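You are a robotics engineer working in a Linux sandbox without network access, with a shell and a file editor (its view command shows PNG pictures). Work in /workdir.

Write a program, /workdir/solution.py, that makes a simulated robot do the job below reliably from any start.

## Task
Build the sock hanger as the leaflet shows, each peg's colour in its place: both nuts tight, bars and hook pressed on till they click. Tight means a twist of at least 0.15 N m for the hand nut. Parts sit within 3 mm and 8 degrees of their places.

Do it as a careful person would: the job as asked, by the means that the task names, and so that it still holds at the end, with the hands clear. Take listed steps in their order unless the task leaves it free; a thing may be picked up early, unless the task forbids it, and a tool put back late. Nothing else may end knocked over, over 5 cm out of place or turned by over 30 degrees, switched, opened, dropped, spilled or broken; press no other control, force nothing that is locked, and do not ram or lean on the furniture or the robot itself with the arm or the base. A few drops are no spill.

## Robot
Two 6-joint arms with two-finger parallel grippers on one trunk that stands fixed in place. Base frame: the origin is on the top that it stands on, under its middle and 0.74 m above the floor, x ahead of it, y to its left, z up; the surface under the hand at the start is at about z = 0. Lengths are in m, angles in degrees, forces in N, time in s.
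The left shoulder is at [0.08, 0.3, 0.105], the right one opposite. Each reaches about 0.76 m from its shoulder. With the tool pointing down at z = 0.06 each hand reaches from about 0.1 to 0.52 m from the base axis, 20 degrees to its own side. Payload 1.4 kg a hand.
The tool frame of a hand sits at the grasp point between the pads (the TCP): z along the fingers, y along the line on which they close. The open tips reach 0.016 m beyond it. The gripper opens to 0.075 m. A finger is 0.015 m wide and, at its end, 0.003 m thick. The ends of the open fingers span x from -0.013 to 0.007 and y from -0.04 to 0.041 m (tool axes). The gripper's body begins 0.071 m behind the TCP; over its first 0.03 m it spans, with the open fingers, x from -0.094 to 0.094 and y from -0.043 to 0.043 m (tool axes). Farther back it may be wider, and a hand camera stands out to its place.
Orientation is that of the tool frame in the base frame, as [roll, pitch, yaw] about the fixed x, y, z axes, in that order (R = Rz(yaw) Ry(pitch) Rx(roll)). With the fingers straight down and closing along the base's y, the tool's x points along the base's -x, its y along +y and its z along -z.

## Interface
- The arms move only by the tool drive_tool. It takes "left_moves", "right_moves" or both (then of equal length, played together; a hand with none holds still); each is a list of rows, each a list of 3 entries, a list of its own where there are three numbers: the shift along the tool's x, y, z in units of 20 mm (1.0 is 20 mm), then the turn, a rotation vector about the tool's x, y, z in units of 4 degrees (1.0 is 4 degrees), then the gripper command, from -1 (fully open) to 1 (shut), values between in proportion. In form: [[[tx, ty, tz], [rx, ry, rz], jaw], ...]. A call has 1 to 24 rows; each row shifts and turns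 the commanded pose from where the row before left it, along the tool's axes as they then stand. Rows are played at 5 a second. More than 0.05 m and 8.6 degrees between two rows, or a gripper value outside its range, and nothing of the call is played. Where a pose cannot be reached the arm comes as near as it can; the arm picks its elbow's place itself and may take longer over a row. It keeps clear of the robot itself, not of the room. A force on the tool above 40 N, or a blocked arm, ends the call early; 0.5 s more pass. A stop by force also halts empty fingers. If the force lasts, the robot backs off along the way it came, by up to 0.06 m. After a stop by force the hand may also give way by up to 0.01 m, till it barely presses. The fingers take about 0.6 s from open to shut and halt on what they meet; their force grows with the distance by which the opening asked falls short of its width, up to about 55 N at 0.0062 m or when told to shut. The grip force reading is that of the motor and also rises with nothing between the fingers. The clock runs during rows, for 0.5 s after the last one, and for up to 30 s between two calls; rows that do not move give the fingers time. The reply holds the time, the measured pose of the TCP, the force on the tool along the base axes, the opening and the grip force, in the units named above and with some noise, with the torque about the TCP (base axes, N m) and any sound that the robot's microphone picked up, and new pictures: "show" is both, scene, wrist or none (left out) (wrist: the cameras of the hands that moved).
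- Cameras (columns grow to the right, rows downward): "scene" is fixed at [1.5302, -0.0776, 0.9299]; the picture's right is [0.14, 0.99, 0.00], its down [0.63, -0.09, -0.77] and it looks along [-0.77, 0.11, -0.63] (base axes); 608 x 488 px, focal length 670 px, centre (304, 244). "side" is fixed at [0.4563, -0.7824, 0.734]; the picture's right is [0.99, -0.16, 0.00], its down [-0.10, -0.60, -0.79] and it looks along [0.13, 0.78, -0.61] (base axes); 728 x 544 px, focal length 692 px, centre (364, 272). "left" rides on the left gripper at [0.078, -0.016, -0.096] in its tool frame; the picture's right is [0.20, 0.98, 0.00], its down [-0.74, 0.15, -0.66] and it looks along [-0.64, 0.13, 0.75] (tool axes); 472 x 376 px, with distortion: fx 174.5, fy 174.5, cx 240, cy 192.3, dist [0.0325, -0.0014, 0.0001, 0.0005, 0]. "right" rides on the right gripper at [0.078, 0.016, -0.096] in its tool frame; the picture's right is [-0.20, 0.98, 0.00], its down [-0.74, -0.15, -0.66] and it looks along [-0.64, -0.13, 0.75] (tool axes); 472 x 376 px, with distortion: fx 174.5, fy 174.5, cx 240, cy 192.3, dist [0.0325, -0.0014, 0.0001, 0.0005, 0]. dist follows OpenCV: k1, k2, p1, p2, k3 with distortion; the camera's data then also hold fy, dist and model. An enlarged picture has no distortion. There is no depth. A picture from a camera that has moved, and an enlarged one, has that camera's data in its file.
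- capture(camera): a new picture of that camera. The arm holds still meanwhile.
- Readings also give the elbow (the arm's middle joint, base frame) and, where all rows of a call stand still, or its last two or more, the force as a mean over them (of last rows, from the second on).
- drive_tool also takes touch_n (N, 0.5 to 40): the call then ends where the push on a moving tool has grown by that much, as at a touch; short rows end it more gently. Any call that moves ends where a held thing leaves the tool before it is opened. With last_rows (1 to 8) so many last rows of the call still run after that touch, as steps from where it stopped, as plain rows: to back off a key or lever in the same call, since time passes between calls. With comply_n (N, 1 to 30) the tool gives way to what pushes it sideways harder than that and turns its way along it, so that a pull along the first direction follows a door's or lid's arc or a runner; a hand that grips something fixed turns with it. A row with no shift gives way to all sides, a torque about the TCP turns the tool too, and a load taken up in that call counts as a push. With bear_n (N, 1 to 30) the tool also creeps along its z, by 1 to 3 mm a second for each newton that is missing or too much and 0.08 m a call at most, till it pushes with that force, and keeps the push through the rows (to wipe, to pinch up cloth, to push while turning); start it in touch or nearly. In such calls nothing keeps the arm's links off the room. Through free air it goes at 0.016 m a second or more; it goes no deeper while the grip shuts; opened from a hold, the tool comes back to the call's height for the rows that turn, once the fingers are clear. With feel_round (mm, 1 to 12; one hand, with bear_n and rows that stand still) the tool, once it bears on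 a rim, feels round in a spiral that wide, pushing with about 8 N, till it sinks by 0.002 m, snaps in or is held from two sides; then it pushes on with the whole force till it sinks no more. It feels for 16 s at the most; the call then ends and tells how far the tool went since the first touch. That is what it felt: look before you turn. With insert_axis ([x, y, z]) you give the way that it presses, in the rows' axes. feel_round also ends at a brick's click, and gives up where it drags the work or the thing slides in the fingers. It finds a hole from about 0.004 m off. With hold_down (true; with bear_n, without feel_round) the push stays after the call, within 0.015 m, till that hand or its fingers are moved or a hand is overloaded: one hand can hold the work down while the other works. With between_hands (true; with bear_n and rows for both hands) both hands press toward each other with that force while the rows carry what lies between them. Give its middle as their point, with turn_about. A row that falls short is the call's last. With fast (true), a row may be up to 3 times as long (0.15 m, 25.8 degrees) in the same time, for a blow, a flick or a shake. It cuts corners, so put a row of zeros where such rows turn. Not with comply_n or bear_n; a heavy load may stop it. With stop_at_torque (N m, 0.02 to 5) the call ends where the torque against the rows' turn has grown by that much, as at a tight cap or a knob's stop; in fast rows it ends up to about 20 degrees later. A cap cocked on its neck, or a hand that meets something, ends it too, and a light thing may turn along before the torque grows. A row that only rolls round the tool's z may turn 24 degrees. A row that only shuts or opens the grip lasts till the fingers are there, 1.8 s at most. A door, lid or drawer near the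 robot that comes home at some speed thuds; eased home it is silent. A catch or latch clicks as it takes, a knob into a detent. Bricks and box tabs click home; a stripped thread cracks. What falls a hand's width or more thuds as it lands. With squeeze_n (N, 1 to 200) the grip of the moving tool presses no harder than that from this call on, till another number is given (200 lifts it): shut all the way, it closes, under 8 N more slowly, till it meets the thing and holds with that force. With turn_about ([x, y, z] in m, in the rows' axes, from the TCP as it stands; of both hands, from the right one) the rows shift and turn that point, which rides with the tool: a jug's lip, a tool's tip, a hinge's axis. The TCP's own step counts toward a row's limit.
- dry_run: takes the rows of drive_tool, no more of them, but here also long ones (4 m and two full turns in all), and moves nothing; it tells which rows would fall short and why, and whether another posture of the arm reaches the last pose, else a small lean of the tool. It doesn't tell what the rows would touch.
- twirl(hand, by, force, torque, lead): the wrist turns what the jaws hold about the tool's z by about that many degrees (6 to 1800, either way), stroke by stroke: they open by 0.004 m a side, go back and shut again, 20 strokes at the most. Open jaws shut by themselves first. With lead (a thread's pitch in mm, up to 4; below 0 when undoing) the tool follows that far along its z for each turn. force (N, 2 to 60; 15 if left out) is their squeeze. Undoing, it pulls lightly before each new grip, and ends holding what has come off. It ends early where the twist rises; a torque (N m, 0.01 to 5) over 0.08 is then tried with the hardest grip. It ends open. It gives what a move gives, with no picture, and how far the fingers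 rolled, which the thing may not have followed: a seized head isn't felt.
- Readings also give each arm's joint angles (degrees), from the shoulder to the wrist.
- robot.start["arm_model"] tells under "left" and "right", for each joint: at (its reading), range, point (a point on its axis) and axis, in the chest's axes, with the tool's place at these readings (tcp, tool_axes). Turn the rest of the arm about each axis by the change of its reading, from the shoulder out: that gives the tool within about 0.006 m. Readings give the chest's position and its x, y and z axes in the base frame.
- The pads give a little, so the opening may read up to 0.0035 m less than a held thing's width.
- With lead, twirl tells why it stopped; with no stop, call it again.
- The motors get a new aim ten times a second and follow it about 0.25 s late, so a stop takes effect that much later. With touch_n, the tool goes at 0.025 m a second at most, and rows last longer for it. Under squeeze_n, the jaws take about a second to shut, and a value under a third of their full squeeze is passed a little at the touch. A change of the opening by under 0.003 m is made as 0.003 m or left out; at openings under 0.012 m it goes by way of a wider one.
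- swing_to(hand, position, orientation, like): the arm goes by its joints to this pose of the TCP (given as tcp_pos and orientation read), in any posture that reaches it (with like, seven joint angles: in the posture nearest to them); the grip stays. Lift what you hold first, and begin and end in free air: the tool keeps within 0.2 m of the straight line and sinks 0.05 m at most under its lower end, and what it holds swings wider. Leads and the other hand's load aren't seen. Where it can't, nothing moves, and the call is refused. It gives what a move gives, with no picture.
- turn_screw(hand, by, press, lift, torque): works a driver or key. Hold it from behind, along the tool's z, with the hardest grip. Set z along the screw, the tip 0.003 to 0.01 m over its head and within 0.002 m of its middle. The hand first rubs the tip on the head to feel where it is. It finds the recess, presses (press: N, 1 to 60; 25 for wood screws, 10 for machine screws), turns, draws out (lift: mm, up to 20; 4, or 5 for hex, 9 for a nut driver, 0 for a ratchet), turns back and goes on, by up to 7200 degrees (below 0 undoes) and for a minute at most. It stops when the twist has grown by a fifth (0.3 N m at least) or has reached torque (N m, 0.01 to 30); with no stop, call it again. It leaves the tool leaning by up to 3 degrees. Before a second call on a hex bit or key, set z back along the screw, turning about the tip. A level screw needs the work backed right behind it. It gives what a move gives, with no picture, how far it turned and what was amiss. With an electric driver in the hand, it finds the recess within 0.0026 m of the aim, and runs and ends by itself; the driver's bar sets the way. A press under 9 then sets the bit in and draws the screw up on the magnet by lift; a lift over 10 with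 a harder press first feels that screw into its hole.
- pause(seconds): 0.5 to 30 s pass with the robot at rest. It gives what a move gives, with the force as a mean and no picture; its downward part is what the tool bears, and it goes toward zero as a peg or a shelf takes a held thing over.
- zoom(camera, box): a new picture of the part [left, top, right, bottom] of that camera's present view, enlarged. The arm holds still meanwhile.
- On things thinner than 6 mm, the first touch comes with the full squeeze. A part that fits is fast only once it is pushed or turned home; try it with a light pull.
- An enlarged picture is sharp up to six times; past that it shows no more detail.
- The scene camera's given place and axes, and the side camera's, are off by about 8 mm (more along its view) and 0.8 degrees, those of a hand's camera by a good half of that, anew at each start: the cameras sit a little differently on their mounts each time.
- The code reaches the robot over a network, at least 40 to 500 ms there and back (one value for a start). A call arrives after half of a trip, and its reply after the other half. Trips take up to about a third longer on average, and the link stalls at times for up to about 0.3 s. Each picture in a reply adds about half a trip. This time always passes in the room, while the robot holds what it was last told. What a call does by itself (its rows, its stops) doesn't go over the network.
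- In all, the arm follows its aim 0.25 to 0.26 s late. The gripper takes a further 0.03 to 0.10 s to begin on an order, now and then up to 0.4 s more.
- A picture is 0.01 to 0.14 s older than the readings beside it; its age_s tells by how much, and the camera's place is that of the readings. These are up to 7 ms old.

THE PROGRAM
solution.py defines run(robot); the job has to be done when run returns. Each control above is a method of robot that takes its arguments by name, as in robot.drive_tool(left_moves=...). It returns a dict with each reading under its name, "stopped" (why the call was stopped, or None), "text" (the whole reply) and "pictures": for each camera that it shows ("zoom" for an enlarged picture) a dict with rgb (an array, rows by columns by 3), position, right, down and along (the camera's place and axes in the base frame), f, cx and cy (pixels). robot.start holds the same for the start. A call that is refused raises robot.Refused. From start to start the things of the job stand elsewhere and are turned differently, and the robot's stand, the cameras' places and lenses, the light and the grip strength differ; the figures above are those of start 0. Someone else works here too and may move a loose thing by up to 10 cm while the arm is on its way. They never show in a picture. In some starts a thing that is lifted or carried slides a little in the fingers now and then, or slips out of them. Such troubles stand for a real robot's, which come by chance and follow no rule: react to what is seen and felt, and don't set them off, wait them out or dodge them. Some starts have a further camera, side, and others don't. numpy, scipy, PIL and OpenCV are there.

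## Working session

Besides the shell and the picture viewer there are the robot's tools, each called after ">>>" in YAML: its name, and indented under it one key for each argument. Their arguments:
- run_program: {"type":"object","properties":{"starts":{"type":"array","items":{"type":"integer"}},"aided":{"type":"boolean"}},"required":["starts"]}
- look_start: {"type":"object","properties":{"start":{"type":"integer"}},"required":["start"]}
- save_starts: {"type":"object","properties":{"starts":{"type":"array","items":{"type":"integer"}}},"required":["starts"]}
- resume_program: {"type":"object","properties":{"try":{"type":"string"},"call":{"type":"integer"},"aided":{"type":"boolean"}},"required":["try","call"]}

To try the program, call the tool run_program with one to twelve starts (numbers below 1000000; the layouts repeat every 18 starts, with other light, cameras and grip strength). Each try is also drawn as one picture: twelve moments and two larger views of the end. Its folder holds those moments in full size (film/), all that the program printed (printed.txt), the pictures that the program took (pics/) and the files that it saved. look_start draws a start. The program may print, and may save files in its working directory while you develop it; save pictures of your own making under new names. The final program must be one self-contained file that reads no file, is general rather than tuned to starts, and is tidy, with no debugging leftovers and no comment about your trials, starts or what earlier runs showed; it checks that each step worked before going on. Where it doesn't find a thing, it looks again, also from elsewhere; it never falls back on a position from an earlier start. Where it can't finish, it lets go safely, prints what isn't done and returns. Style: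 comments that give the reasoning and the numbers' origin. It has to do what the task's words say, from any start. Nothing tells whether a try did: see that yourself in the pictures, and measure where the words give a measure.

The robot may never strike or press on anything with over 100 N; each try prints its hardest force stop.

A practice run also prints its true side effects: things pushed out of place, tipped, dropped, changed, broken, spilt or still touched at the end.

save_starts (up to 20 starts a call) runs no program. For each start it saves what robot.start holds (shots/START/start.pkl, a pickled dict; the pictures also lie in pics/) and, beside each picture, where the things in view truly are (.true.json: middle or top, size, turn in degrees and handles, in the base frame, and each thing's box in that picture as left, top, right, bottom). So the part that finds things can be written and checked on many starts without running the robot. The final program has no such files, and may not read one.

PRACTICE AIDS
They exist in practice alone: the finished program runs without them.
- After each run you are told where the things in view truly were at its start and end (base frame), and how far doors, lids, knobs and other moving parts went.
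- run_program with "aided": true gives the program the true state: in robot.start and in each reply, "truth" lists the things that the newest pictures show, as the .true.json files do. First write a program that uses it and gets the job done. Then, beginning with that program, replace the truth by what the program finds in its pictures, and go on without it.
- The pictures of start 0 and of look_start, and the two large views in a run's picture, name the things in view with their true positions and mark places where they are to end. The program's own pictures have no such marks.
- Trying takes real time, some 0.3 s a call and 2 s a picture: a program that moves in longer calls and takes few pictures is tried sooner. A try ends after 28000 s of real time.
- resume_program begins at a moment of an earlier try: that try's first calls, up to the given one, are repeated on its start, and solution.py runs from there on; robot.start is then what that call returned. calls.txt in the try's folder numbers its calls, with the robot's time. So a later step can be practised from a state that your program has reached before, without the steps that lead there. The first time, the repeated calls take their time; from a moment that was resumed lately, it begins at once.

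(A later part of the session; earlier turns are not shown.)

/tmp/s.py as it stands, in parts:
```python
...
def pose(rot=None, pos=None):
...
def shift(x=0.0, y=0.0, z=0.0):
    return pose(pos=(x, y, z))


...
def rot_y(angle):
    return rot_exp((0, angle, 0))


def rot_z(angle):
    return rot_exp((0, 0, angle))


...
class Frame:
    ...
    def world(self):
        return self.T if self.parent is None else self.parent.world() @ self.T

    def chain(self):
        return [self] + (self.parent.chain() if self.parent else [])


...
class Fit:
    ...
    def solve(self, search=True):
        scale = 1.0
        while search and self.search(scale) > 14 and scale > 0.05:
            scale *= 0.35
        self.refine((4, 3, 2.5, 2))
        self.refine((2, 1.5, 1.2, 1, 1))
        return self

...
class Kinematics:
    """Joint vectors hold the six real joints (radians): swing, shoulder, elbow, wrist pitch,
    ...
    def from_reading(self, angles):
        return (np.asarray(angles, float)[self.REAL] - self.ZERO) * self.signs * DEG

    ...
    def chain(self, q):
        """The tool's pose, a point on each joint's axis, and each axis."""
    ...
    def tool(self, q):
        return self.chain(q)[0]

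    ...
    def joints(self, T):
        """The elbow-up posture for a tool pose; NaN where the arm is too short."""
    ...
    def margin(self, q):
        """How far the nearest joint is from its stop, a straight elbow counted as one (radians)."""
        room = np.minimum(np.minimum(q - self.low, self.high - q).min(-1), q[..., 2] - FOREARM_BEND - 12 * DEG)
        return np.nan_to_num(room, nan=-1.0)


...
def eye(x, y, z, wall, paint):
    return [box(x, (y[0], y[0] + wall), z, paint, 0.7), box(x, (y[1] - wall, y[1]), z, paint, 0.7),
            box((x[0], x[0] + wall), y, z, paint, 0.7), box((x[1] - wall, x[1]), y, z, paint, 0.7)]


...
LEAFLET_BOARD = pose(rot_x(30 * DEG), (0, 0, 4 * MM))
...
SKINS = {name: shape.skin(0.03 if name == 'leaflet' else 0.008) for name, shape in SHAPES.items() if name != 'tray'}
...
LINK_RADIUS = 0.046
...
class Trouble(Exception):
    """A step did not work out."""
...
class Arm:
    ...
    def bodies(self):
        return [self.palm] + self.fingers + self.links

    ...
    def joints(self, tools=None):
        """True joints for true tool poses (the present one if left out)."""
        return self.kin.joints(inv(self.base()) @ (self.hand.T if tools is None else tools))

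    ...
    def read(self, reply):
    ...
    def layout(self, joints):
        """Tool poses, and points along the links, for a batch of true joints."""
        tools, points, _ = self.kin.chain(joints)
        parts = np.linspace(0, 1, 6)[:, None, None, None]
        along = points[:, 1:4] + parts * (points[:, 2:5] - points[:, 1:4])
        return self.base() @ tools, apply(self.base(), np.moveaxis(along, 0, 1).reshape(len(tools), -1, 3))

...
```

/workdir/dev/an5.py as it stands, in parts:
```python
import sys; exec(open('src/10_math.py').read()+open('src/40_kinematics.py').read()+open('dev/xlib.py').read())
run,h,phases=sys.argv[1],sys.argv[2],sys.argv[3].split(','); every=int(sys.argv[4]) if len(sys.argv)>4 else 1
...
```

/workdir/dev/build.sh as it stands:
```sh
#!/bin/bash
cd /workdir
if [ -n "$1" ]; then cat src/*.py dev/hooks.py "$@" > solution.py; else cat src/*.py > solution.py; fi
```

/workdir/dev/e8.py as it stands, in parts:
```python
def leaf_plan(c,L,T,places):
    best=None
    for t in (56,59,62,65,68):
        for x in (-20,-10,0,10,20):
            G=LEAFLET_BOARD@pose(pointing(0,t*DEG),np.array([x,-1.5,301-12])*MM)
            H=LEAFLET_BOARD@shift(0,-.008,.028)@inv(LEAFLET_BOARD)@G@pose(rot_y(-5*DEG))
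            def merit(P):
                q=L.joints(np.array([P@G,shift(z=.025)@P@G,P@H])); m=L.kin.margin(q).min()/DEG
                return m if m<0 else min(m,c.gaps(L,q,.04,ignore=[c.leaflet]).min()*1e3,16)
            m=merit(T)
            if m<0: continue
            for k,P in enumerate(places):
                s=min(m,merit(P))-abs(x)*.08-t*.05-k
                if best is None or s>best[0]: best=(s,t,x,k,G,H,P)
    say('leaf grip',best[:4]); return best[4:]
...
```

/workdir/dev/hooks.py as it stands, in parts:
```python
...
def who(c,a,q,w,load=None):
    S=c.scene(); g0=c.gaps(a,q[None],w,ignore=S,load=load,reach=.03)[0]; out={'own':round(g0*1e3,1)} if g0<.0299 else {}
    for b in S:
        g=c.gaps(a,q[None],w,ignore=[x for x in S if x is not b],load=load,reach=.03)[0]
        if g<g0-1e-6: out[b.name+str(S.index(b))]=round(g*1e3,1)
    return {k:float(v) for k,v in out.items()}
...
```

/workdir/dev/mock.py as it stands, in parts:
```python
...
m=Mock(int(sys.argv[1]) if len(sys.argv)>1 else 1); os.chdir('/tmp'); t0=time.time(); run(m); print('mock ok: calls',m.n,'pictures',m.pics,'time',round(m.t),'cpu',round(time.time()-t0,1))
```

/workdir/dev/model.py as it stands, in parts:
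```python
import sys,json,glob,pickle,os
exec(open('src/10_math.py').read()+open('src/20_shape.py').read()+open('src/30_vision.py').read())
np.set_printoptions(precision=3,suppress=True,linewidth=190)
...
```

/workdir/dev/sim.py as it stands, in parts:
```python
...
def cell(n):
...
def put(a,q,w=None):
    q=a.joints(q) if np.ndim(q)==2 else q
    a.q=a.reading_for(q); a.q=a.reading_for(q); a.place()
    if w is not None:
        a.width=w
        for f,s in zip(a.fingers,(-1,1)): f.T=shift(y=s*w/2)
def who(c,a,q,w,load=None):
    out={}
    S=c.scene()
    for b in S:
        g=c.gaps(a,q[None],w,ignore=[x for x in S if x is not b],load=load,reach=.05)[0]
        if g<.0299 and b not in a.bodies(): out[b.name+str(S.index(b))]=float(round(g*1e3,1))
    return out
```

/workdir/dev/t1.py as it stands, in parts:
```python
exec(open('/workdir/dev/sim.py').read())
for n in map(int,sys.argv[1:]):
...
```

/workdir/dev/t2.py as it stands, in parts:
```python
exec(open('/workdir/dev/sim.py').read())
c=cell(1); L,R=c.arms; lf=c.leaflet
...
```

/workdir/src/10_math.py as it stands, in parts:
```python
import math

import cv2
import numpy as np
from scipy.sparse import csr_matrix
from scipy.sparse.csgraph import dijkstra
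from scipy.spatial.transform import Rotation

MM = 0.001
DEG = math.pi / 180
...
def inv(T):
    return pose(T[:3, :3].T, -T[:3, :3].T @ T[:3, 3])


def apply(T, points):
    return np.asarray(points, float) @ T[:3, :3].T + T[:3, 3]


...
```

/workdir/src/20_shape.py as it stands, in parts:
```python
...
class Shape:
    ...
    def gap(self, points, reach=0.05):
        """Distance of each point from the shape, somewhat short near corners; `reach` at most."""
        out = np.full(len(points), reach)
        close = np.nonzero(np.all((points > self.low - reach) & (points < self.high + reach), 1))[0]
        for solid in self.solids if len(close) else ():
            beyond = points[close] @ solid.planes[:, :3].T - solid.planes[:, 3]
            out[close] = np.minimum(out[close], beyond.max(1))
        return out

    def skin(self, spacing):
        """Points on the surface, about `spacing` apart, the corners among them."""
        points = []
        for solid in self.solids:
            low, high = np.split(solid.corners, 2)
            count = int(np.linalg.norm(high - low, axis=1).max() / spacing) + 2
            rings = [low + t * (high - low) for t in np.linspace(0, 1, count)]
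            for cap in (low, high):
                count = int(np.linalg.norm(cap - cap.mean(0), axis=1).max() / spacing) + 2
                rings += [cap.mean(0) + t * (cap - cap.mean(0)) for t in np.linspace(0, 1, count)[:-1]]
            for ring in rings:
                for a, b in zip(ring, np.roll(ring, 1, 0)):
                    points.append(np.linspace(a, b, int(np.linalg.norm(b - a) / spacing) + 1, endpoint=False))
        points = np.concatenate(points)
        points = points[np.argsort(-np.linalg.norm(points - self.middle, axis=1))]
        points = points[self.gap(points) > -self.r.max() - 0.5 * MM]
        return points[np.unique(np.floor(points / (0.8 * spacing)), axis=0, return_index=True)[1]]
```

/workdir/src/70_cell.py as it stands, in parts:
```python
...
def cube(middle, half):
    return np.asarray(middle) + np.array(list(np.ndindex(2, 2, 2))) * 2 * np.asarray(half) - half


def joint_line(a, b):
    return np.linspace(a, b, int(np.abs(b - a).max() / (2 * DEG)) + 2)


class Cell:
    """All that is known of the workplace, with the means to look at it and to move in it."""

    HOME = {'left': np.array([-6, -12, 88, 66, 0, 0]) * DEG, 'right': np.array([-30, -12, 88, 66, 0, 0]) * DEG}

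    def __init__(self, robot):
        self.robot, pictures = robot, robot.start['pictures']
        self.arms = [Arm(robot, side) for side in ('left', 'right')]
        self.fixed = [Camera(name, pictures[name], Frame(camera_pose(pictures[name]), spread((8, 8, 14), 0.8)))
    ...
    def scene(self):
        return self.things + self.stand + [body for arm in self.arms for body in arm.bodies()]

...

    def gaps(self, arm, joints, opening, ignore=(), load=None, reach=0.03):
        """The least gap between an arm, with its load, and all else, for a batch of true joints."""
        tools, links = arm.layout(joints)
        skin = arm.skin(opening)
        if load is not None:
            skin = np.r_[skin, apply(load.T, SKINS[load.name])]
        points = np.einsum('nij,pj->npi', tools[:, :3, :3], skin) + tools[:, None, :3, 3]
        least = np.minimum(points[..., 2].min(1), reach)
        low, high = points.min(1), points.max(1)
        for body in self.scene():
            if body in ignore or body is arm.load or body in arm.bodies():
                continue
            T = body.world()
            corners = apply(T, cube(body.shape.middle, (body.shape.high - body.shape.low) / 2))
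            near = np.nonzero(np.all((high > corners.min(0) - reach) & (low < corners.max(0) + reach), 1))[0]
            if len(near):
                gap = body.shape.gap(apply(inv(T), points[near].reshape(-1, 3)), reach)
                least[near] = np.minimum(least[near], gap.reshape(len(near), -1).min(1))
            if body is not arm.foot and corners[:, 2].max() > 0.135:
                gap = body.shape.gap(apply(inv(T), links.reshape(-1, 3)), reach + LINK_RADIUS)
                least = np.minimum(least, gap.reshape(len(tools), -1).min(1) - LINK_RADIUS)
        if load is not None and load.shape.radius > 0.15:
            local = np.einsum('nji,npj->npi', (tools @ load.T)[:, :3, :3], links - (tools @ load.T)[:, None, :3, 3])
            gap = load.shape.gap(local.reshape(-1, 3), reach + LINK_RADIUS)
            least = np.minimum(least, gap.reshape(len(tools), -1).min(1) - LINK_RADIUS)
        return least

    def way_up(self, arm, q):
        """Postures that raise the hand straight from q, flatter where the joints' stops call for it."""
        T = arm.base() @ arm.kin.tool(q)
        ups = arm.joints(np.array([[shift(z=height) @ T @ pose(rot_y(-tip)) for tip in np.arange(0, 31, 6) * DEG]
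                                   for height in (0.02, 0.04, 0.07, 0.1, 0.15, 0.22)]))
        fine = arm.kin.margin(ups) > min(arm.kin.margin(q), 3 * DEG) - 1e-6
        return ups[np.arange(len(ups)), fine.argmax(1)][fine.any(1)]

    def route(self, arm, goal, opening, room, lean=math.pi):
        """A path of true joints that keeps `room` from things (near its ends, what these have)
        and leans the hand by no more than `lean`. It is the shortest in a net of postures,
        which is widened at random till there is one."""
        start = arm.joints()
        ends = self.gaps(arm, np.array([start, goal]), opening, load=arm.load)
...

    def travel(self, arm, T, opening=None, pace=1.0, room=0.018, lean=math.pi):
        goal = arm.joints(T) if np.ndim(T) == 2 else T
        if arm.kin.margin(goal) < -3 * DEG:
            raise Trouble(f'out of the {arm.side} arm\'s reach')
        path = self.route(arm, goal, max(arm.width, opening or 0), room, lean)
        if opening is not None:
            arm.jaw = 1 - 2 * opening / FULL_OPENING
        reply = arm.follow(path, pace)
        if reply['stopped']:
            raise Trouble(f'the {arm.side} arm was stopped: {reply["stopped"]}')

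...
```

```bash
cd /workdir; python3 - <<'E'
s=open('src/70_cell.py').read()
i=s.index('    def gaps(self'); j=s.index('    def travel(self')
new='''    def gaps(self, arm, joints, opening, ignore=(), load=None, reach=0.03):
        """The gap from each point of an arm and its load to all else, for a batch of true joints."""
        tools, links = arm.layout(joints)
        skin = arm.skin(opening)
        if load is not None:
            skin = np.r_[skin, apply(load.T, SKINS[load.name])]
        points = skin @ tools[:, :3, :3].transpose(0, 2, 1) + tools[:, None, :3, 3]
        of_skin, of_links = np.minimum(points[..., 2], reach), np.full(links.shape[:2], reach + LINK_RADIUS)
        low, high = points.min(1), points.max(1)
        for body in self.scene():
            if body in ignore or body is arm.load or body in arm.bodies():
                continue
            T = body.world()
            corners = apply(T, cube(body.shape.middle, (body.shape.high - body.shape.low) / 2))
            near = np.nonzero(np.all((high > corners.min(0) - reach) & (low < corners.max(0) + reach), 1))[0]
            if len(near):
                of_skin[near] = np.minimum(of_skin[near], body.shape.gap(apply(inv(T), points[near]), reach))
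            if body is not arm.foot and corners[:, 2].max() > 0.135:
                of_links = np.minimum(of_links, body.shape.gap(apply(inv(T), links), reach + LINK_RADIUS))
        if load is not None and load.shape.radius > 0.15:
            T = tools @ load.T
            of_links = np.minimum(of_links, load.shape.gap((links - T[:, None, :3, 3]) @ T[:, :3, :3], reach + LINK_RADIUS))
        return np.c_[of_skin, of_links - LINK_RADIUS]

    def route(self, arm, goal, opening, room, lean=math.pi):
        """A path of true joints that keeps `room` from things (near its ends, what these have)
        and leans the hand by no more than `lean`."""
        start = arm.joints()
        ends = np.array([start, goal])
        had, tips = self.gaps(arm, ends, opening, load=arm.load, reach=room), arm.kin.tool(ends)
        play = min(4 * DEG, *arm.kin.margin(ends))

        def faults(joints):
            """By how much each demand is missed, in metres or, for angles, as an arc of 0.2 m."""
            tools = arm.kin.tool(joints)
            away = np.linalg.norm(tools[:, None, :3, 3] - tips[:, :3, 3], axis=2)
            need = np.minimum(room, (had.min(1) - 4 * MM + 0.12 * away).min(1))
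            leaning = np.arccos(np.clip((tools[:, :3, :3] @ tips[0, 2, :3])[:, 2], -1, 1))
            return np.c_[need[:, None] - self.gaps(arm, joints, opening, load=arm.load, reach=room + 6 * MM),
                         0.2 * (leaning - lean), 0.2 * (play - 2 * DEG - arm.kin.margin(joints))]

        # Drawing the shoulder back raises the hand from any posture.
        arches = [np.array([start, start - back, goal - back, goal]) for back in np.outer((0, 6, 12, 20, 32), np.eye(6)[1] * DEG)]
        for path in itertools.chain(arches, (relaxed(arch, faults) for arch in (arches[3], arches[4], arches[1]))):
            path = spaced(path, 2 * DEG)
            if all(faults(path[k::4]).max(initial=0) <= 0 for k in range(min(4, len(path)))):
                return path
        raise Trouble(f'no free way for the {arm.side} arm')

'''
s=s[:i]+new+s[j:]
i=s.index('def joint_line'); j=s.index('class Cell')
s=s[:i]+'''def spaced(path, step):
    """The same path of joints in even steps."""
    done = np.r_[0, np.cumsum(np.linalg.norm(np.diff(path, axis=0) * (1, 1, 1, 0.6, 0.6, 0.4), axis=1) + 1e-9)]
    marks = np.linspace(0, done[-1], int(done[-1] / step) + 3)
    return np.transpose([np.interp(marks, done, column) for column in path.T])


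def relaxed(path, faults):
    """Bends a path, like a taut string, away from where it has faults (Gauss-Newton)."""
    for turn in range(30):
        path = spaced(path, 5 * DEG)
        trials = path[1:-1, None] + 0.002 * np.eye(7, 6, -1)
        miss = faults(trials.reshape(-1, 6)).reshape(len(trials), 7, -1) + 4 * MM
        if turn > 3 and miss.max() < 2.5 * MM:
            break
        weight = (miss[:, :1] > 0) / np.sqrt(1 + np.sum(miss[:, :1] > 0, 2, keepdims=True))
        rates = (miss[:, 1:] - miss[:, :1]) / 0.002 * weight
        bend = np.diff(np.eye(len(path)), 2, axis=0)
        tension = 0.002 * np.kron(bend.T @ bend + 0.01 * np.eye(len(path)), np.eye(6))[6:-6, 6:-6]
        pull = (rates @ (miss[:, :1] * weight).transpose(0, 2, 1)).ravel() + 0.002 * (bend.T @ bend @ path)[1:-1].ravel()
        step = np.linalg.solve(block_diag(*(rates @ rates.transpose(0, 2, 1))) + tension + 0.001 * np.eye(len(pull)), pull)
        path[1:-1] -= np.clip(step, -5 * DEG, 5 * DEG).reshape(-1, 6)
    return path


'''+s[j:]
open('src/70_cell.py','w').write(s)
s=open('src/10_math.py').read()
s=s.replace("from scipy.sparse import csr_matrix\nfrom scipy.sparse.csgraph import dijkstra\n","from scipy.linalg import block_diag\n").replace("import math\n","import itertools\nimport math\n")
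open('src/10_math.py','w').write(s)
s=open('src/20_shape.py').read()
i=s.index("        out = np.full(len(points), reach)"); j=s.index("    def skin(")
s=s[:i]+'''        flat = points.reshape(-1, 3)
        out = np.full(len(flat), reach)
        close = np.nonzero(np.all((flat > self.low - reach) & (flat < self.high + reach), 1))[0]
        flat = flat[close].T
        for solid in self.solids if len(close) else ():
            out[close] = np.minimum(out[close], (solid.planes[:, :3] @ flat - solid.planes[:, 3:]).max(0))
        return out.reshape(points.shape[:-1])

'''+s[j:]
open('src/20_shape.py','w').write(s)
for f in ('dev/hooks.py','dev/sim.py'):
    s=open(f).read(); s=s.replace("reach=.03)[0]","reach=.03).min()").replace("reach=.05)[0]","reach=.05).min()"); open(f,'w').write(s)
E
dev/build.sh dev/e8.py; for s in 1 2 11 0 16 14 9 5; do python3 dev/mock.py $s | grep -E "noroute|grip|route cpu|mock|Error" | cut -c1-200; done
```

```text
[57 59s] leaf grip (np.float64(2.6872367084068127), 68, 20, 0)
[57 59s] noroute [-39.14   0.51  95.64  43.93  -2.66  -3.18] {}
[57 59s] noroute [-87.69  35.66  51.81  33.35 -60.39   3.7 ] {'leaflet20': 11.1, 'trunk21': 7.7, 'link33': 19.7, 'link34': 17.6}
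mock ok: calls 57 pictures 11 time 59 cpu 2.6
[57 59s] leaf grip (11.95, 65, 10, 0)
[57 59s] noroute [-39.14   0.51  95.64  43.93  -2.66  -3.18] {}
[57 59s] noroute [-85.1   32.26  55.92  31.97 -53.86   6.43] {'leaflet20': 11.9, 'trunk21': 17.1}
mock ok: calls 57 pictures 11 time 59 cpu 3.1
[57 59s] leaf grip (13.2, 56, 0, 0)
[57 59s] noroute [-39.14   0.51  95.64  43.93  -2.66  -3.18] {}
[57 59s] noroute [-84.3   19.06  70.21  34.14 -40.3   10.33] {'leaflet20': 11.9, 'trunk21': 19.3}
mock ok: calls 57 pictures 11 time 59 cpu 2.5
[57 59s] leaf grip (13.05, 59, 0, 0)
[57 59s] noroute [-39.14   0.51  95.64  43.93  -2.66  -3.18] {}
[57 59s] noroute [-84.33  30.52  54.74  38.67 -47.15   6.46] {'leaflet20': 11.8, 'trunk21': 19.7}
mock ok: calls 57 pictures 11 time 59 cpu 3.0
[57 59s] leaf grip (11.799999999999999, 68, 10, 0)
[57 59s] noroute [-39.14   0.51  95.64  43.93  -2.66  -3.18] {}
[57 59s] noroute [-85.17  33.17  57.1   25.79 -54.8    9.34] {'leaflet20': 12.3, 'trunk21': 18.4}
mock ok: calls 57 pictures 11 time 59 cpu 3.1
[57 59s] leaf grip (11.15, 65, 20, 0)
[57 59s] noroute [-39.14   0.51  95.64  43.93  -2.66  -3.18] {}
[57 59s] noroute [-85.07  32.02  56.4   31.37 -53.39   6.89] {'leaflet20': 10.6, 'trunk21': 16.9}
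mock ok: calls 57 pictures 11 time 59 cpu 3.0
[57 59s] leaf grip (13.2, 56, 0, 0)
[57 59s] noroute [-39.14   0.51  95.64  43.93  -2.66  -3.18] {}
[57 59s] noroute [-84.81  19.36  69.62  35.09 -41.47   9.29] {'leaflet20': 11.6, 'trunk21': 17.1}
mock ok: calls 57 pictures 11 time 59 cpu 2.4
[57 59s] leaf grip (13.05, 59, 0, 0)
[57 59s] noroute [-39.14   0.51  95.64  43.93  -2.66  -3.18] {}
[57 59s] noroute [-84.71  29.35  56.    40.75 -49.89   3.57] {'leaflet20': 10.9, 'trunk21': 18.5}
mock ok: calls 57 pictures 11 time 59 cpu 2.9
```

```bash
cd /workdir; cat > dev/t2.py <<'E'
exec(open('/workdir/dev/sim.py').read())
c=cell(0); L,R=c.arms; lf=c.leaflet
put(L,np.array([-39.14,0.51,95.64,43.93,-2.66,-3.18])*DEG)
_rel=relaxed
def relaxed(path,faults):
    p=spaced(path,4*DEG); print('init',(faults(p).max(1)*1e3).round().astype(int))
    p=_rel(path,faults); f=faults(spaced(p,2*DEG)); print('done',(f.max(1)*1e3).round().astype(int),f.shape,f[f.max(1).argmax()].argmax(),who(c,L,spaced(p,2*DEG)[f.max(1).argmax()],.045)); return p
try: c.route(L,np.array([-84.33,30.52,54.74,38.67,-47.15,6.46])*DEG,.045,.018)
except Trouble: pass
E
python3 dev/t2.py
```

```text
init [-10  -7  -6  -6  -6  -6  -6  -6  -6  -6  -6  -6  -6  -6  -6  -6  -6  -6  -6  -6  -6  -6  -6  -6  -6  -1  -1  -4   8  13  -4]
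done [-10  -8  -7  -6  -6  -6  -6  -6  -6  -6  -6  -6  -6  -6  -6  -6  -6  -6  -6  -6  -6  -6  -6  -6  -6  -6  -6  -6  -6  -6  -6  -6  -6  -6  -6  -6  -6  -6  -6  -6  -6  -6  -3   1   1  -1  -1
  -4] (48, 700) 303 {'leaflet20': 13.0, 'trunk21': 20.3}
init [-10  -7  -6  -6  -6  -6  -6  -6  -6  -6  -6  -6  -6  -6  -6  -6  -6  -6  -6  -6  -6  -6  -6  -6  -6  -6  -6  -6  -6  -3  -1  -1  -1  -4   7  14  -4]
done [-10  -8  -6  -6  -6  -6  -6  -6  -6  -6  -6  -6  -6  -6  -6  -6  -6  -6  -6  -6  -6  -6  -6  -6  -6  -6  -6  -6  -6  -6  -6  -6  -6  -6  -6  -6  -6  -6  -6  -6  -6  -6  -6  -6  -6  -6  -6
  -6  -6  -6  -6  -6  -6  -4  -3   2  -1  -1  -4] (59, 700) 305 {'leaflet20': 13.3, 'trunk21': 20.3}
init [-10  -7  -6  -6  -6  -6  -6  -6  -6  -6  -6  -6  -6  -6  -6  -6  -6  -6  -7   0  11  13  13  -4]
done [-10  -9  -8  -7  -6  -6  -6  -6  -6  -6  -6  -6  -6  -6  -6  -6  -6  -6  -6  -6  -6  -6  -6  -6  -6  -6  -6  -6  -6  -6  -6  -6  -6  -6  -6  -6  -4  -3   1   1  -1  -2  -4] (43, 700) 305 {'leaflet20': 14.4, 'trunk21': 21.0}
```

```bash
cd /workdir; sed -i 's/max(initial=0) <= 0 for k/max() < 2 * MM for k/; s/path = spaced(path, 5 \* DEG)/path = spaced(path, 4 * DEG)/' src/70_cell.py; dev/build.sh dev/e8.py; for s in 1 2 11 0 16 14 9 5; do python3 dev/mock.py $s | grep -E "noroute|route cpu|mock|Error" | cut -c1-200; done
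```

```text
[57 58s] noroute [-39.14   0.51  95.64  43.93  -2.66  -3.17] {}
[57 58s] noroute [-87.69  35.66  51.81  33.35 -60.39   3.7 ] {'leaflet20': 11.1, 'trunk21': 7.7, 'link33': 19.7, 'link34': 17.6}
mock ok: calls 57 pictures 11 time 58 cpu 3.3
mock ok: calls 80 pictures 22 time 91 cpu 3.9
mock ok: calls 80 pictures 22 time 90 cpu 2.7
mock ok: calls 80 pictures 22 time 91 cpu 3.1
[57 58s] noroute [-39.14   0.51  95.64  43.93  -2.66  -3.17] {}
[57 58s] noroute [-85.17  33.17  57.1   25.79 -54.8    9.34] {'leaflet20': 12.3, 'trunk21': 18.4}
mock ok: calls 57 pictures 11 time 58 cpu 3.2
[57 58s] noroute [-39.14   0.51  95.64  43.93  -2.66  -3.17] {}
[57 58s] noroute [-85.07  32.02  56.4   31.37 -53.39   6.89] {'leaflet20': 10.6, 'trunk21': 16.9}
mock ok: calls 57 pictures 11 time 58 cpu 3.4
mock ok: calls 79 pictures 22 time 89 cpu 3.8
[57 58s] noroute [-39.14   0.51  95.64  43.93  -2.66  -3.17] {}
[57 58s] noroute [-84.71  29.35  56.    40.75 -49.89   3.57] {'leaflet20': 10.9, 'trunk21': 18.5}
mock ok: calls 57 pictures 11 time 58 cpu 2.9
```

```bash
cd /workdir; sed -i 's/c=cell(0)/c=cell(5)/; s/\[-84.33,30.52,54.74,38.67,-47.15,6.46\]/[-84.71,29.35,56.,40.75,-49.89,3.57]/' dev/t2.py; sed -i 's/(f.max(1)\*1e3).round().astype(int),f.shape/(f.max(1)*1e3).round().astype(int)[-12:],(p[-5:]\/DEG).round(),f.shape/' dev/t2.py; python3 dev/t2.py
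```

```text
init [-10  -7  -6  -6  -6  -6  -6  -6  -6  -6  -6  -6  -6  -6  -6  -6  -6  -6  -6  -6  -6  -6  -6  -6  -6   0   0  -3   8  12  -4]
done [-6 -6 -6 -6 -6 -6 -2 -3  2 -1 -1 -4] [[-83.  17.  53.  36. -45.   0.]
 [-84.  21.  52.  36. -46.   0.]
 [-85.  24.  52.  37. -47.   1.]
 [-85.  27.  53.  38. -48.   2.]
 [-85.  29.  56.  41. -50.   4.]] (50, 698) 303 {'leaflet20': 11.7, 'trunk21': 20.4}
init [-10  -7  -6  -6  -6  -6  -6  -6  -6  -6  -6  -6  -6  -6  -6  -6  -6  -6  -6  -6  -6  -6  -6  -6  -6  -6  -6  -6  -6  -2   0   0   0  -3   8  12  -4]
done [-6 -6 -6 -5 -6 -5 -2 -2  2 -2 -2 -4] [[-84.  17.  51.  37. -47.   1.]
 [-84.  21.  51.  37. -48.   0.]
 [-85.  25.  52.  37. -48.   1.]
 [-86.  27.  53.  38. -49.   2.]
 [-85.  29.  56.  41. -50.   4.]] (61, 698) 303 {'leaflet20': 11.9, 'trunk21': 19.6}
init [-10  -7  -6  -6  -6  -6  -6  -6  -6  -6  -6  -6  -6  -6  -6  -6  -6  -6  -8  -1  10  11  12  -4]
done [-6 -6 -6 -6 -6 -6 -4 -2  3 -2 -2 -4] [[-81.  20.  54.  39. -43.   2.]
 [-83.  22.  52.  38. -44.   2.]
 [-85.  24.  52.  38. -46.   1.]
 [-86.  27.  54.  39. -47.   2.]
 [-85.  29.  56.  41. -50.   4.]] (44, 698) 301 {'leaflet20': 10.3, 'trunk21': 19.6}
```

```bash
cd /workdir; python3 - <<'E'
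s=open('src/70_cell.py').read()
s=s.replace("path = spaced(path, 4 * DEG)","path = spaced(path, (5 if turn < 15 else 2.5) * DEG)").replace("if turn > 3 and miss.max() < 2.5 * MM:","if turn > 15 and miss.max() < 2.5 * MM:").replace("for turn in range(30):","for turn in range(26):")
s=s.replace("""        for path in itertools.chain(arches, (relaxed(arch, faults) for arch in (arches[3], arches[4], arches[1]))):
            path = spaced(path, 2 * DEG)
            if all(faults(path[k::4]).max() < 2 * MM for k in range(min(4, len(path)))):
                return path
""","""        for k, arch in enumerate(arches + arches[::-1]):
            path = spaced(arch if k < len(arches) else relaxed(arch, faults), 1.5 * DEG)
            if all(faults(path[i::5]).max() < max(1, k - 3) * MM for i in range(min(5, len(path)))):
                return path
""").replace("(0, 6, 12, 20, 32)","(0, 6, 12, 22)")
open('src/70_cell.py','w').write(s)
E
sed -i '/^import itertools/d' src/10_math.py; dev/build.sh dev/e8.py; for s in 1 2 11 0 16 14 9 5; do python3 dev/mock.py $s | grep -E "noroute|route cpu|mock|Error" | cut -c1-200; done
```

```text
[57 58s] noroute [-39.14   0.51  95.64  43.93  -2.66  -3.18] {}
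[57 58s] noroute [-87.69  35.66  51.81  33.35 -60.39   3.7 ] {'leaflet20': 11.1, 'trunk21': 7.7, 'link33': 19.7, 'link34': 17.6}
[57 58s] route cpu 2.4
mock ok: calls 57 pictures 11 time 59 cpu 4.0
mock ok: calls 80 pictures 22 time 91 cpu 3.8
[67 68s] route cpu 3.7
mock ok: calls 79 pictures 22 time 89 cpu 4.5
mock ok: calls 79 pictures 22 time 90 cpu 3.6
[67 69s] route cpu 3.6
mock ok: calls 80 pictures 22 time 92 cpu 5.4
[57 58s] noroute [-39.14   0.51  95.64  43.93  -2.66  -3.18] {}
[57 58s] noroute [-85.07  32.02  56.4   31.37 -53.39   6.89] {'leaflet20': 10.6, 'trunk21': 16.9}
mock ok: calls 57 pictures 11 time 59 cpu 3.6
[67 68s] route cpu 3.8
mock ok: calls 79 pictures 22 time 88 cpu 4.8
mock ok: calls 79 pictures 22 time 89 cpu 4.1
```

```bash
cd /workdir; sed -i 's/c=cell(5)/c=cell(14)/; s/\[-84.71,29.35,56.,40.75,-49.89,3.57\]/[-85.07,32.02,56.4,31.37,-53.39,6.89]/; s/(p\[-5:\]\/DEG).round(),//; s/\[-12:\]/[-25:]/' dev/t2.py; python3 dev/t2.py
```

```text
init [-10  -7  -6  -6  -6  -6  -6  -6  -6  -6  -6  -6  -6  -6  -6  -6  -6  -6  -6  -6  -6  -6  -6  -6  -6  -2   3  -1   1  16  12  -4]
done [-6 -6 -6 -6 -6 -6 -6 -6 -6 -6 -6 -6 -6 -6 -6 -6 -6  0  7 -1 -4 -7 -7 -3 -4] (57, 699) 304 {'leaflet20': 8.5, 'trunk21': 17.4, 'link34': 27.4}
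init [-10  -7  -6  -6  -6  -6  -6  -6  -6  -6  -6  -6  -6  -6  -6  -6  -6  -6  -6  -6  -6  -6  -6   1  16  13  -4]
done [-6 -6 -6 -6 -6 -6 -6 -6 -6 -6 -6 -6 -6 -6 -6 -6 -5 -1  0 -5 -7 -8 -8 -4 -4] (52, 699) 300 {'leaflet20': 15.3, 'trunk21': 18.3, 'link34': 22.0}
```

```bash
cd /workdir; python3 - <<'E'
s=open('src/70_cell.py').read()
s=s.replace("path = spaced(path, (5 if turn < 15 else 2.5) * DEG)","path = spaced(path, max(5 - 0.17 * turn, 2.2 - 0.02 * turn) * DEG)")
s=s.replace("< max(1, k - 3) * MM for","< max(MM, (k - 3) * 0.13 * had.min()) for")
open('src/70_cell.py','w').write(s)
s=open('dev/e8.py').read()
s=s.replace("shift(0,-.008,.028)@inv(LEAFLET_BOARD)@G@pose(rot_y(-5*DEG))","shift(0,-.003,.03)@inv(LEAFLET_BOARD)@G@pose(rot_y(-5*DEG)@rot_z(-12*DEG))")
open('dev/e8.py','w').write(s)
E
dev/build.sh dev/e8.py; for s in 1 2 11 0 16 14 9 5 3 4 13 15; do python3 dev/mock.py $s | grep -E "noroute|mock|Error" | cut -c1-200; done
```

```text
mock ok: calls 80 pictures 22 time 94 cpu 4.3
mock ok: calls 80 pictures 22 time 92 cpu 4.0
mock ok: calls 79 pictures 22 time 90 cpu 4.8
mock ok: calls 80 pictures 22 time 92 cpu 4.0
mock ok: calls 80 pictures 22 time 93 cpu 4.8
mock ok: calls 80 pictures 22 time 92 cpu 4.6
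mock ok: calls 79 pictures 22 time 90 cpu 4.7
mock ok: calls 80 pictures 22 time 92 cpu 3.9
mock ok: calls 79 pictures 22 time 90 cpu 4.1
mock ok: calls 80 pictures 22 time 92 cpu 6.1
mock ok: calls 79 pictures 22 time 90 cpu 5.9
mock ok: calls 79 pictures 22 time 90 cpu 3.8
```

>>> run_program:
  starts: [2]

```text
start 2: the program ran to its end; ended at 63 s after 62 calls; force stops 0; side effects: none; picture: runs/011_start2/film.png
truly, at the start (base frame, m): hanging peg middle [0.387, 0.187, 0.055], turned 135.0 degrees; hanging peg middle [0.29, 0.089, 0.055], turned 135.0 degrees; hanging peg middle [0.324, 0.185, 0.055], turned 135.0 degrees; hanging peg middle [0.42, 0.219, 0.055], turned 135.0 degrees; hanging peg middle [0.322, 0.122, 0.055], turned 135.0 degrees; hanging peg middle [0.356, 0.218, 0.055], turned 135.0 degrees; hanging peg middle [0.259, 0.12, 0.055], turned 135.0 degrees; hanging peg middle [0.355, 0.154, 0.055], turned 135.0 degrees; hanging peg middle [0.389, 0.25, 0.055], turned 135.0 degrees; hanging peg middle [0.291, 0.153, 0.055], turned 135.0 degrees; hanger post middle [0.318, 0.269, 0.038], turned -135.0 degrees; cross bar middle [0.761, -0.252, 0.027], turned 135.0 degrees; cross bar middle [0.732, -0.223, 0.027], turned 135.0 degrees; cross bar middle [0.703, -0.194, 0.027], turned 135.0 degrees; cross bar middle [0.674, -0.165, 0.027], turned 135.0 degrees; hand nut middle [0.608, 0.042, 0.019], turned 135.0 degrees
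truly, at the end (base frame, m): hanging peg middle [0.387, 0.187, 0.055], turned 135.0 degrees; hanging peg middle [0.29, 0.089, 0.055], turned 135.0 degrees; hanging peg middle [0.324, 0.185, 0.055], turned 135.0 degrees; hanging peg middle [0.42, 0.219, 0.055], turned 135.0 degrees; hanging peg middle [0.322, 0.122, 0.055], turned 135.0 degrees; hanging peg middle [0.356, 0.218, 0.055], turned 135.0 degrees; hanging peg middle [0.259, 0.12, 0.055], turned 135.0 degrees; hanging peg middle [0.355, 0.154, 0.055], turned 135.0 degrees; hanging peg middle [0.389, 0.25, 0.055], turned 135.0 degrees; hanging peg middle [0.291, 0.153, 0.055], turned 135.0 degrees; hanger post middle [0.318, 0.269, 0.038], turned -135.0 degrees; cross bar middle [0.761, -0.252, 0.027], turned 135.0 degrees; cross bar middle [0.732, -0.223, 0.027], turned 135.0 degrees; cross bar middle [0.703, -0.194, 0.027], turned 135.0 degrees; cross bar middle [0.674, -0.165, 0.027], turned 135.0 degrees; hand nut middle [0.608, 0.042, 0.019], turned 135.0 degrees
02, 1.5], 'right_mean force': [0.39, -0.24, 0.16], "left joints allow a turn about the tool's z of": [120.0, -130.0]}
[14 17s] fit 5 0.94/187 cam:0.2,0.2 cpu0.0
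[14 17s] mount L True
[16 21s] EXTRA {"left joints allow a turn about the tool's z of": [120.0, -120.0]}
[17 21s] fit 6 0.89/492 left:2.2,2.3 cpu0.2
[18 23s] EXTRA {"left joints allow a turn about the tool's z of": [90.0, -150.0]}
[19 23s] fit 7 0.89/208 left:3.7,0.4 cpu0.1
[35 38s] nudge [1.3 1.7 1.9 1.9 1.6 4.5 1.  1.6 2.8 1.1 1.  1.2 0.6 0.9 2.3 0.4] band [0.08 0.76 0.41 0.35 0.14 0.12]
[36 38s] fit 8 0.91/217 left:1.7,0.2 cpu0.1
[37 40s] EXTRA {"left joints allow a turn about the tool's z of": [110.0, -120.0]}
[38 40s] fit 9 0.86/214 left:2.1,0.3 cpu0.1
[54 54s] nudge [1.6 2.4 2.4 1.8 0.4 0.5 2.6 1.8 3.6 1.2 1.5 2.  2.5 1.9 1.9 1.4] band [0.07 0.68 0.41 0.25 0.14 0.11]
[55 54s] fit 10 0.83/220 left:1.1,0.1 cpu0.1
[56 56s] EXTRA {"left joints allow a turn about the tool's z of": [120.0, -120.0]}
[57 56s] fit 11 0.87/213 left:2.2,0.3 cpu0.1
[57 56s] leaf grip (11.75, 65, 0, 1)
[58 61s] EXTRA {'left hand out of reach, approached as far as the arm can': 'row 18 (row 18: the arm would meet the other arm; short by 0.006 m and 1.0 degrees)', "left joints allow a turn about the tool's z of": [0.0, -110.0]}
[60 61s] fit 12 0.97/568 left:4.3,0.5 cam:6.7,0.3 leaflet:0.8,0.2(0.97/297) cpu0.1
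[61 63s] EXTRA {'left hand out of reach, approached as far as the arm can': 'row 2 (row 2: the arm would meet the other arm; short by 0.005 m and 2.0 degrees)', "left joints allow a turn about the tool's z of": [0.0, -110.0]}
[61 63s] ls/robot_link.py", line 53, in _answer
Refused: it found no way there; nothing moved

During handling of the above exception, another exception occurred:

Traceback (most recent call last):
  File "solution.py", line 1195, in run
    try: fn(rb)
         ~~^^^^
  File "solution.py", line 1269, in main
    L.slide(shift(*(-.006*n))@T0@G); L.settle(T0@G,1.5*MM,2); say('force',L.force); f0=L.force
                                     ~~~~~~~~^^^^^^^^^^^^^^^
  File "solution.py", line 927, in settle
    self.nudge(T)
    ~~~~~~~~~~^^^
  File "solution.py", line 914, in nudge
    reply = self.swing(np.where(way == 0, self.aim, aim) if self.aim is not None else aim)
  File "solution.py", line 896, in swing
    raise Trouble(f'the {self.side} arm would not move ({refusal})')
<run_path>.Trouble: the left arm would not move (it found no way there; nothing moved)
```

```bash
cd /workdir; cat > dev/lg.py <<'E'
exec(open('/workdir/dev/sim.py').read())
def load(run):
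    d=glob.glob(f'/workdir/runs/{run}*')[0] if '/' not in run else run
    S,LOG,FITS=pickle.load(open(d+'/log.pkl','rb'))
    K={h:Kinematics(S['arm_model'][h],S['chest position']) for h in ('left','right')}
    return d,S,LOG,FITS,K
def rd(r,h): return pose(Rotation.from_euler('xyz',r[h+'_orientation'],degrees=True).as_matrix(),r[h+'_tcp_pos'])
E
python3 - <<'E'
exec(open('/workdir/dev/lg.py').read())
d,S,LOG,FITS,K=load('011')
prev=None
for n,name,kw,r,note in LOG:
    if name=='swing_to' and kw['hand']=='left':
        aim=K['left'].from_reading(kw['like']); q=K['left'].joints(rd(r,'left'))
        if prev is not None: print(n,'daim',(aim-prev[0])/DEG,'dq',(q-prev[1])/DEG,'aim-q',(aim-q)/DEG)
        prev=aim,q
print(LOG[-4][3]['text']); print(LOG[-1][3]['text'][:300])
E
cat runs/011_start2/trace.txt | head -20 | cut -c1-250
```

```text
20 daim [-17.14  -9.04  -1.77 -25.78  14.48  25.17] dq [-17.2   -8.05  -2.82 -24.65  14.25  25.13] aim-q [ 0.09 -1.02  1.09 -1.15  0.23  0.06]
21 daim [-0.48 -0.11  0.62 -0.74 -0.77 -0.38] dq [-0.24 -0.09  0.73 -0.88 -0.26 -0.1 ] aim-q [-0.15 -1.04  0.98 -1.01 -0.29 -0.22]
22 daim [-0.24 -0.06  1.02 -1.18 -0.19 -0.37] dq [-0.17 -0.09  1.35 -1.39 -0.3  -0.32] aim-q [-0.23 -1.01  0.64 -0.81 -0.18 -0.28]
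23 daim [-0.03  1.65 -1.9   1.53  0.54 -0.04] dq [-0.05 -0.05  0.13 -0.08  0.23 -0.12] aim-q [-0.21  0.69 -1.39  0.8   0.13 -0.19]
24 daim [ 0.36  0.02  2.13 -1.91 -0.44  0.38] dq [ 0.01  0.11  0.47 -0.8  -0.2   0.11] aim-q [ 0.14  0.6   0.28 -0.31 -0.11  0.09]
25 daim [ 0.03 -1.64 -1.76  1.54  0.42  0.  ] dq [ 0.19 -0.12 -1.1   1.13  0.03 -0.04] aim-q [-0.03 -0.92 -0.38  0.1   0.27  0.13]
26 daim [-0.27 -0.2   2.64 -2.06  0.06  0.04] dq [-0.15 -0.3   2.19 -1.91  0.22  0.11] aim-q [-0.14 -0.82  0.07 -0.05  0.12  0.07]
27 daim [ 0.23  1.59 -0.86  0.71 -0.39 -0.32] dq [ 0.12  0.11  0.    0.21 -0.07 -0.19] aim-q [-0.04  0.66 -0.8   0.44 -0.2  -0.06]
28 daim [-0.18 -1.58  1.14 -0.97 -0.02  0.34] dq [-0.13 -0.15 -0.01 -0.29  0.05  0.08] aim-q [-0.09 -0.78  0.35 -0.23 -0.27  0.2 ]
29 daim [ 0.18  1.51  0.18 -0.03 -0.04  0.05] dq [ 0.05 -0.    0.44 -0.39 -0.16 -0.02] aim-q [ 0.04  0.74  0.1   0.13 -0.15  0.28]
30 daim [ 0.04 -1.54  0.67 -0.44  0.36  0.09] dq [ 0.16  0.05  0.59 -0.14  0.11  0.28] aim-q [-0.08 -0.86  0.17 -0.17  0.09  0.09]
31 daim [-0.18 -0.05  0.03 -0.06 -0.3  -0.28] dq [-0.23  0.09 -0.07  0.04 -0.12 -0.08] aim-q [-0.03 -1.    0.27 -0.27 -0.1  -0.11]
32 daim [ 0.19 -0.17  0.62 -0.56  0.3  -0.03] dq [ 0.18 -0.14  0.39 -0.24  0.27  0.06] aim-q [-0.02 -1.02  0.5  -0.59 -0.06 -0.2 ]
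33 daim [-0.16 -0.1   0.17 -0.21 -0.31 -0.05] dq [ 0.02 -0.06  0.02  0.   -0.08  0.  ] aim-q [-0.2  -1.06  0.65 -0.81 -0.29 -0.25]
34 daim [-0.03 -0.11  0.68 -0.69 -0.05 -0.06] dq [-0.17 -0.    0.15 -0.3  -0.09 -0.1 ] aim-q [-0.06 -1.16  1.18 -1.19 -0.25 -0.21]
35 daim [ 0.18 -0.06  0.39 -0.3   0.    0.  ] dq [ 0.1  -0.15  0.75 -0.62 -0.06 -0.08] aim-q [ 0.02 -1.08  0.82 -0.87 -0.19 -0.12]
39 daim [ -8.59  11.32  -3.06 -19.08  -8.94 -16.56] dq [ -8.37   9.71  -2.72 -19.38  -8.76 -16.5 ] aim-q [-0.2   0.52  0.48 -0.56 -0.37 -0.19]
40 daim [-0.02  0.01 -1.01  0.9  -0.03  0.28] dq [-0.01 -0.    0.05  0.16 -0.04  0.02] aim-q [-0.21  0.54 -0.57  0.18 -0.37  0.07]
41 daim [-0.18 -1.88  2.07 -1.89 -0.13 -0.33] dq [-0.06 -0.4   1.27 -1.68  0.01 -0.03] aim-q [-0.32 -0.94  0.23 -0.02 -0.5  -0.24]
42 daim [-0.1   1.59 -0.68  0.85 -0.07 -0.02] dq [-0.21  0.08  0.09 -0.09 -0.22  0.01] aim-q [-0.22  0.57 -0.55  0.92 -0.36 -0.26]
43 daim [ 0.2   0.03  1.2  -0.84  0.32 -0.04] dq [ 0.05 -0.02  0.57 -0.11  0.15 -0.1 ] aim-q [-0.06  0.62  0.09  0.19 -0.19 -0.19]
44 daim [ 0.    0.02 -0.66  0.51 -0.3   0.26] dq [-0.05  0.02  0.01  0.05 -0.18  0.04] aim-q [-0.01  0.62 -0.58  0.66 -0.32  0.02]
45 daim [ 0.14  0.14  1.05 -1.07  0.37  0.1 ] dq [ 0.02  0.04  0.12 -0.36  0.04 -0.01] aim-q [ 0.11  0.72  0.35 -0.04  0.    0.14]
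46 daim [ 0.09  0.09  0.17 -0.11  0.08  0.06] dq [ 0.11  0.03  0.01  0.06 -0.01  0.02] aim-q [ 0.09  0.77  0.51 -0.21  0.09  0.18]
47 daim [-0.32 -1.66  0.89 -0.78 -0.02  0.  ] dq [-0.13 -0.06  1.42 -0.74  0.07  0.14] aim-q [-0.1  -0.82 -0.01 -0.25 -0.    0.04]
48 daim [ 0.23  0.   -0.84 -0.1   0.   -0.26] dq [ 0.21 -0.04 -0.27 -0.3   0.06 -0.02] aim-q [-0.09 -0.78 -0.58 -0.06 -0.06 -0.2 ]
49 daim [-0.24  1.58  1.11 -0.51 -0.32 -0.06] dq [-0.05  0.07  0.4  -0.69 -0.04 -0.  ] aim-q [-0.27  0.73  0.13  0.12 -0.34 -0.26]
50 daim [-0.05  0.    0.    0.65 -0.03 -0.05] dq [-0.17  0.07 -0.02  0.67 -0.02 -0.01] aim-q [-0.15  0.66  0.15  0.1  -0.35 -0.31]
51 daim [ 0.19 -1.54  0.44 -1.05 -0.01 -0.05] dq [ 0.25 -0.12  0.09 -0.36  0.04 -0.16] aim-q [-0.2  -0.76  0.5  -0.58 -0.4  -0.2 ]
52 daim [-0.22  1.57  0.24 -0.27 -0.03  0.25] dq [-0.26  0.2   0.35 -0.27 -0.18  0.  ] aim-q [-0.17  0.6   0.39 -0.59 -0.26  0.05]
53 daim [ 0.17 -1.52  0.44 -0.56  0.33  0.03] dq [ 0.08 -0.18  0.34 -0.86  0.05 -0.05] aim-q [-0.08 -0.74  0.48 -0.28  0.02  0.13]
54 daim [-0.16  1.44  0.06  0.59  0.04  0.06] dq [-0.14  0.11  0.28 -0.01 -0.1   0.1 ] aim-q [-0.1   0.59  0.26  0.32  0.17  0.09]
time: 61.2
left_tcp_pos: [0.222, -0.2066, 0.2994]
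left_orientation: [133.6, 68.8, 103.2]
left_wrist_force: [-0.1, -2.1, 1.3]
left_wrist_torque: [-0.02, 0.05, 0.0]
left_grip_width: 0.045
left_grasp_force: 0.1
left_joint angles: [86.9, 26.7, 0.0, 60.1, 29.5, 145.6, 6.5]
left_elbow: [0.067, 0.162, 0.3411]
left hand out of reach, approached as far as the arm can: row 18 (row 18: the arm would meet the other arm; short by 0.006 m and 1.0 degrees)
right_tcp_pos: [0.3195, -0.4539, 0.2759]
right_orientation: [-179.4, 40.7, 150.0]
right_wrist_force: [0.2, -0.4, -0.1]
right_wrist_torque: [0.01, 0.07, 0.01]
right_grip_width: 0.02
right_grasp_force: 0.2
right_joint angles: [-30.4, -13.3, 0.0, 87.4, 65.3, 90.3, -0.3]
right_elbow: [0.025, -0.279, 0.3622]
left joints allow a turn about the tool's z of: [0.0, -110.0]
chest position: [-0.0, -0.0, 0.1051]
chest axes: [[1.0, 0.0, 0.0], [0.0, 1.0, 0.0], [0.0, 0.0, 1.0]]
time: 62.8
left_tcp_pos: [0.2229, -0.2065, 0.2955]
left_orientation: [132.1, 67.2, 101.7]
left_wrist_force: [0.5, 2.9, -1.7]
left_wrist_torque: [-0.1, 0.01, 0.03]
left_grip_width: 0.045
left_grasp_force: 0.1
left_joint angles: [86.9, 27.4, 0.0, 59.3, 30.7, 145.6, 5.8]
left_elbow: [0.068, 0.159, 0.33
[0 0s] fit 0 0.87/548 cam:7.6,0.1 cpu0.2
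[0 0s] fit 1 0.95/711 cam:7.1,0.4 cpu0.2
[0 0s] leaflet 0.89 [ -79.61 -175.83    0.     -0.     -0.      7.3 ]
[2 3s] EXTRA {"left joints allow a turn about the tool's z of": [120.0, -120.0]}
[4 6s] EXTRA {"right joints allow a turn about the tool's z of": [140.0, -100.0]}
[5 8s] EXTRA {"right joints allow a turn about the tool's z of": [120.0, -120.0]}
[6 9s] EXTRA {'left_mean force': [-3.6, -0.19, -2.29], 'right_mean force': [0.77, 0.04, 0.0], "right joints allow a turn about the tool's z of": [120.0, -120.0]}
[7 9s] fit 2 0.93/136 cam:11.8,0.6 cpu0.0
[8 11s] EXTRA {'left_mean force': [-3.87, -0.01, -2.07], 'right_mean force': [0.35, -0.14, -0.23], "right joints allow a turn about the tool's z of": [120.0, -120.0]}
[9 11s] fit 3 0.83/155 cam:0.2,0.2 cpu0.0
[9 11s] mount R True
[10 14s] EXTRA {"left joints allow a turn about the tool's z of": [120.0, -130.0]}
[11 15s] EXTRA {'left_mean force': [1.26, 0.91, 2.42], 'right_mean force': [0.66, -0.24, -0.18], "left joints allow a turn about the tool's z of": [120.0, -130.0]}
[12 15s] fit 4 0.99/138 cam:4.9,0.6 cpu0.0
[13 17s] EXTRA {'left_mean force': [0.68, 1.02, 1.5], 'right_mean force': [0.39, -0.24, 0.16], "left joints allow a turn about the tool's z of": [120.0, -130.0]}
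[14 17s] fit 5 0.94/187 cam:0.2,0.2 cpu0.0
[14 17s] mount L True
[16 21s] EXTRA {"left joints allow a turn about the tool's z of": [120.0, -120.0]}
[17 21s] fit 6 0.89/492 left:2.2,2.3 cpu0.2
[18 23s] EXTRA {"left joints allow a turn about the tool's z of": [90.0, -150.0]}
```

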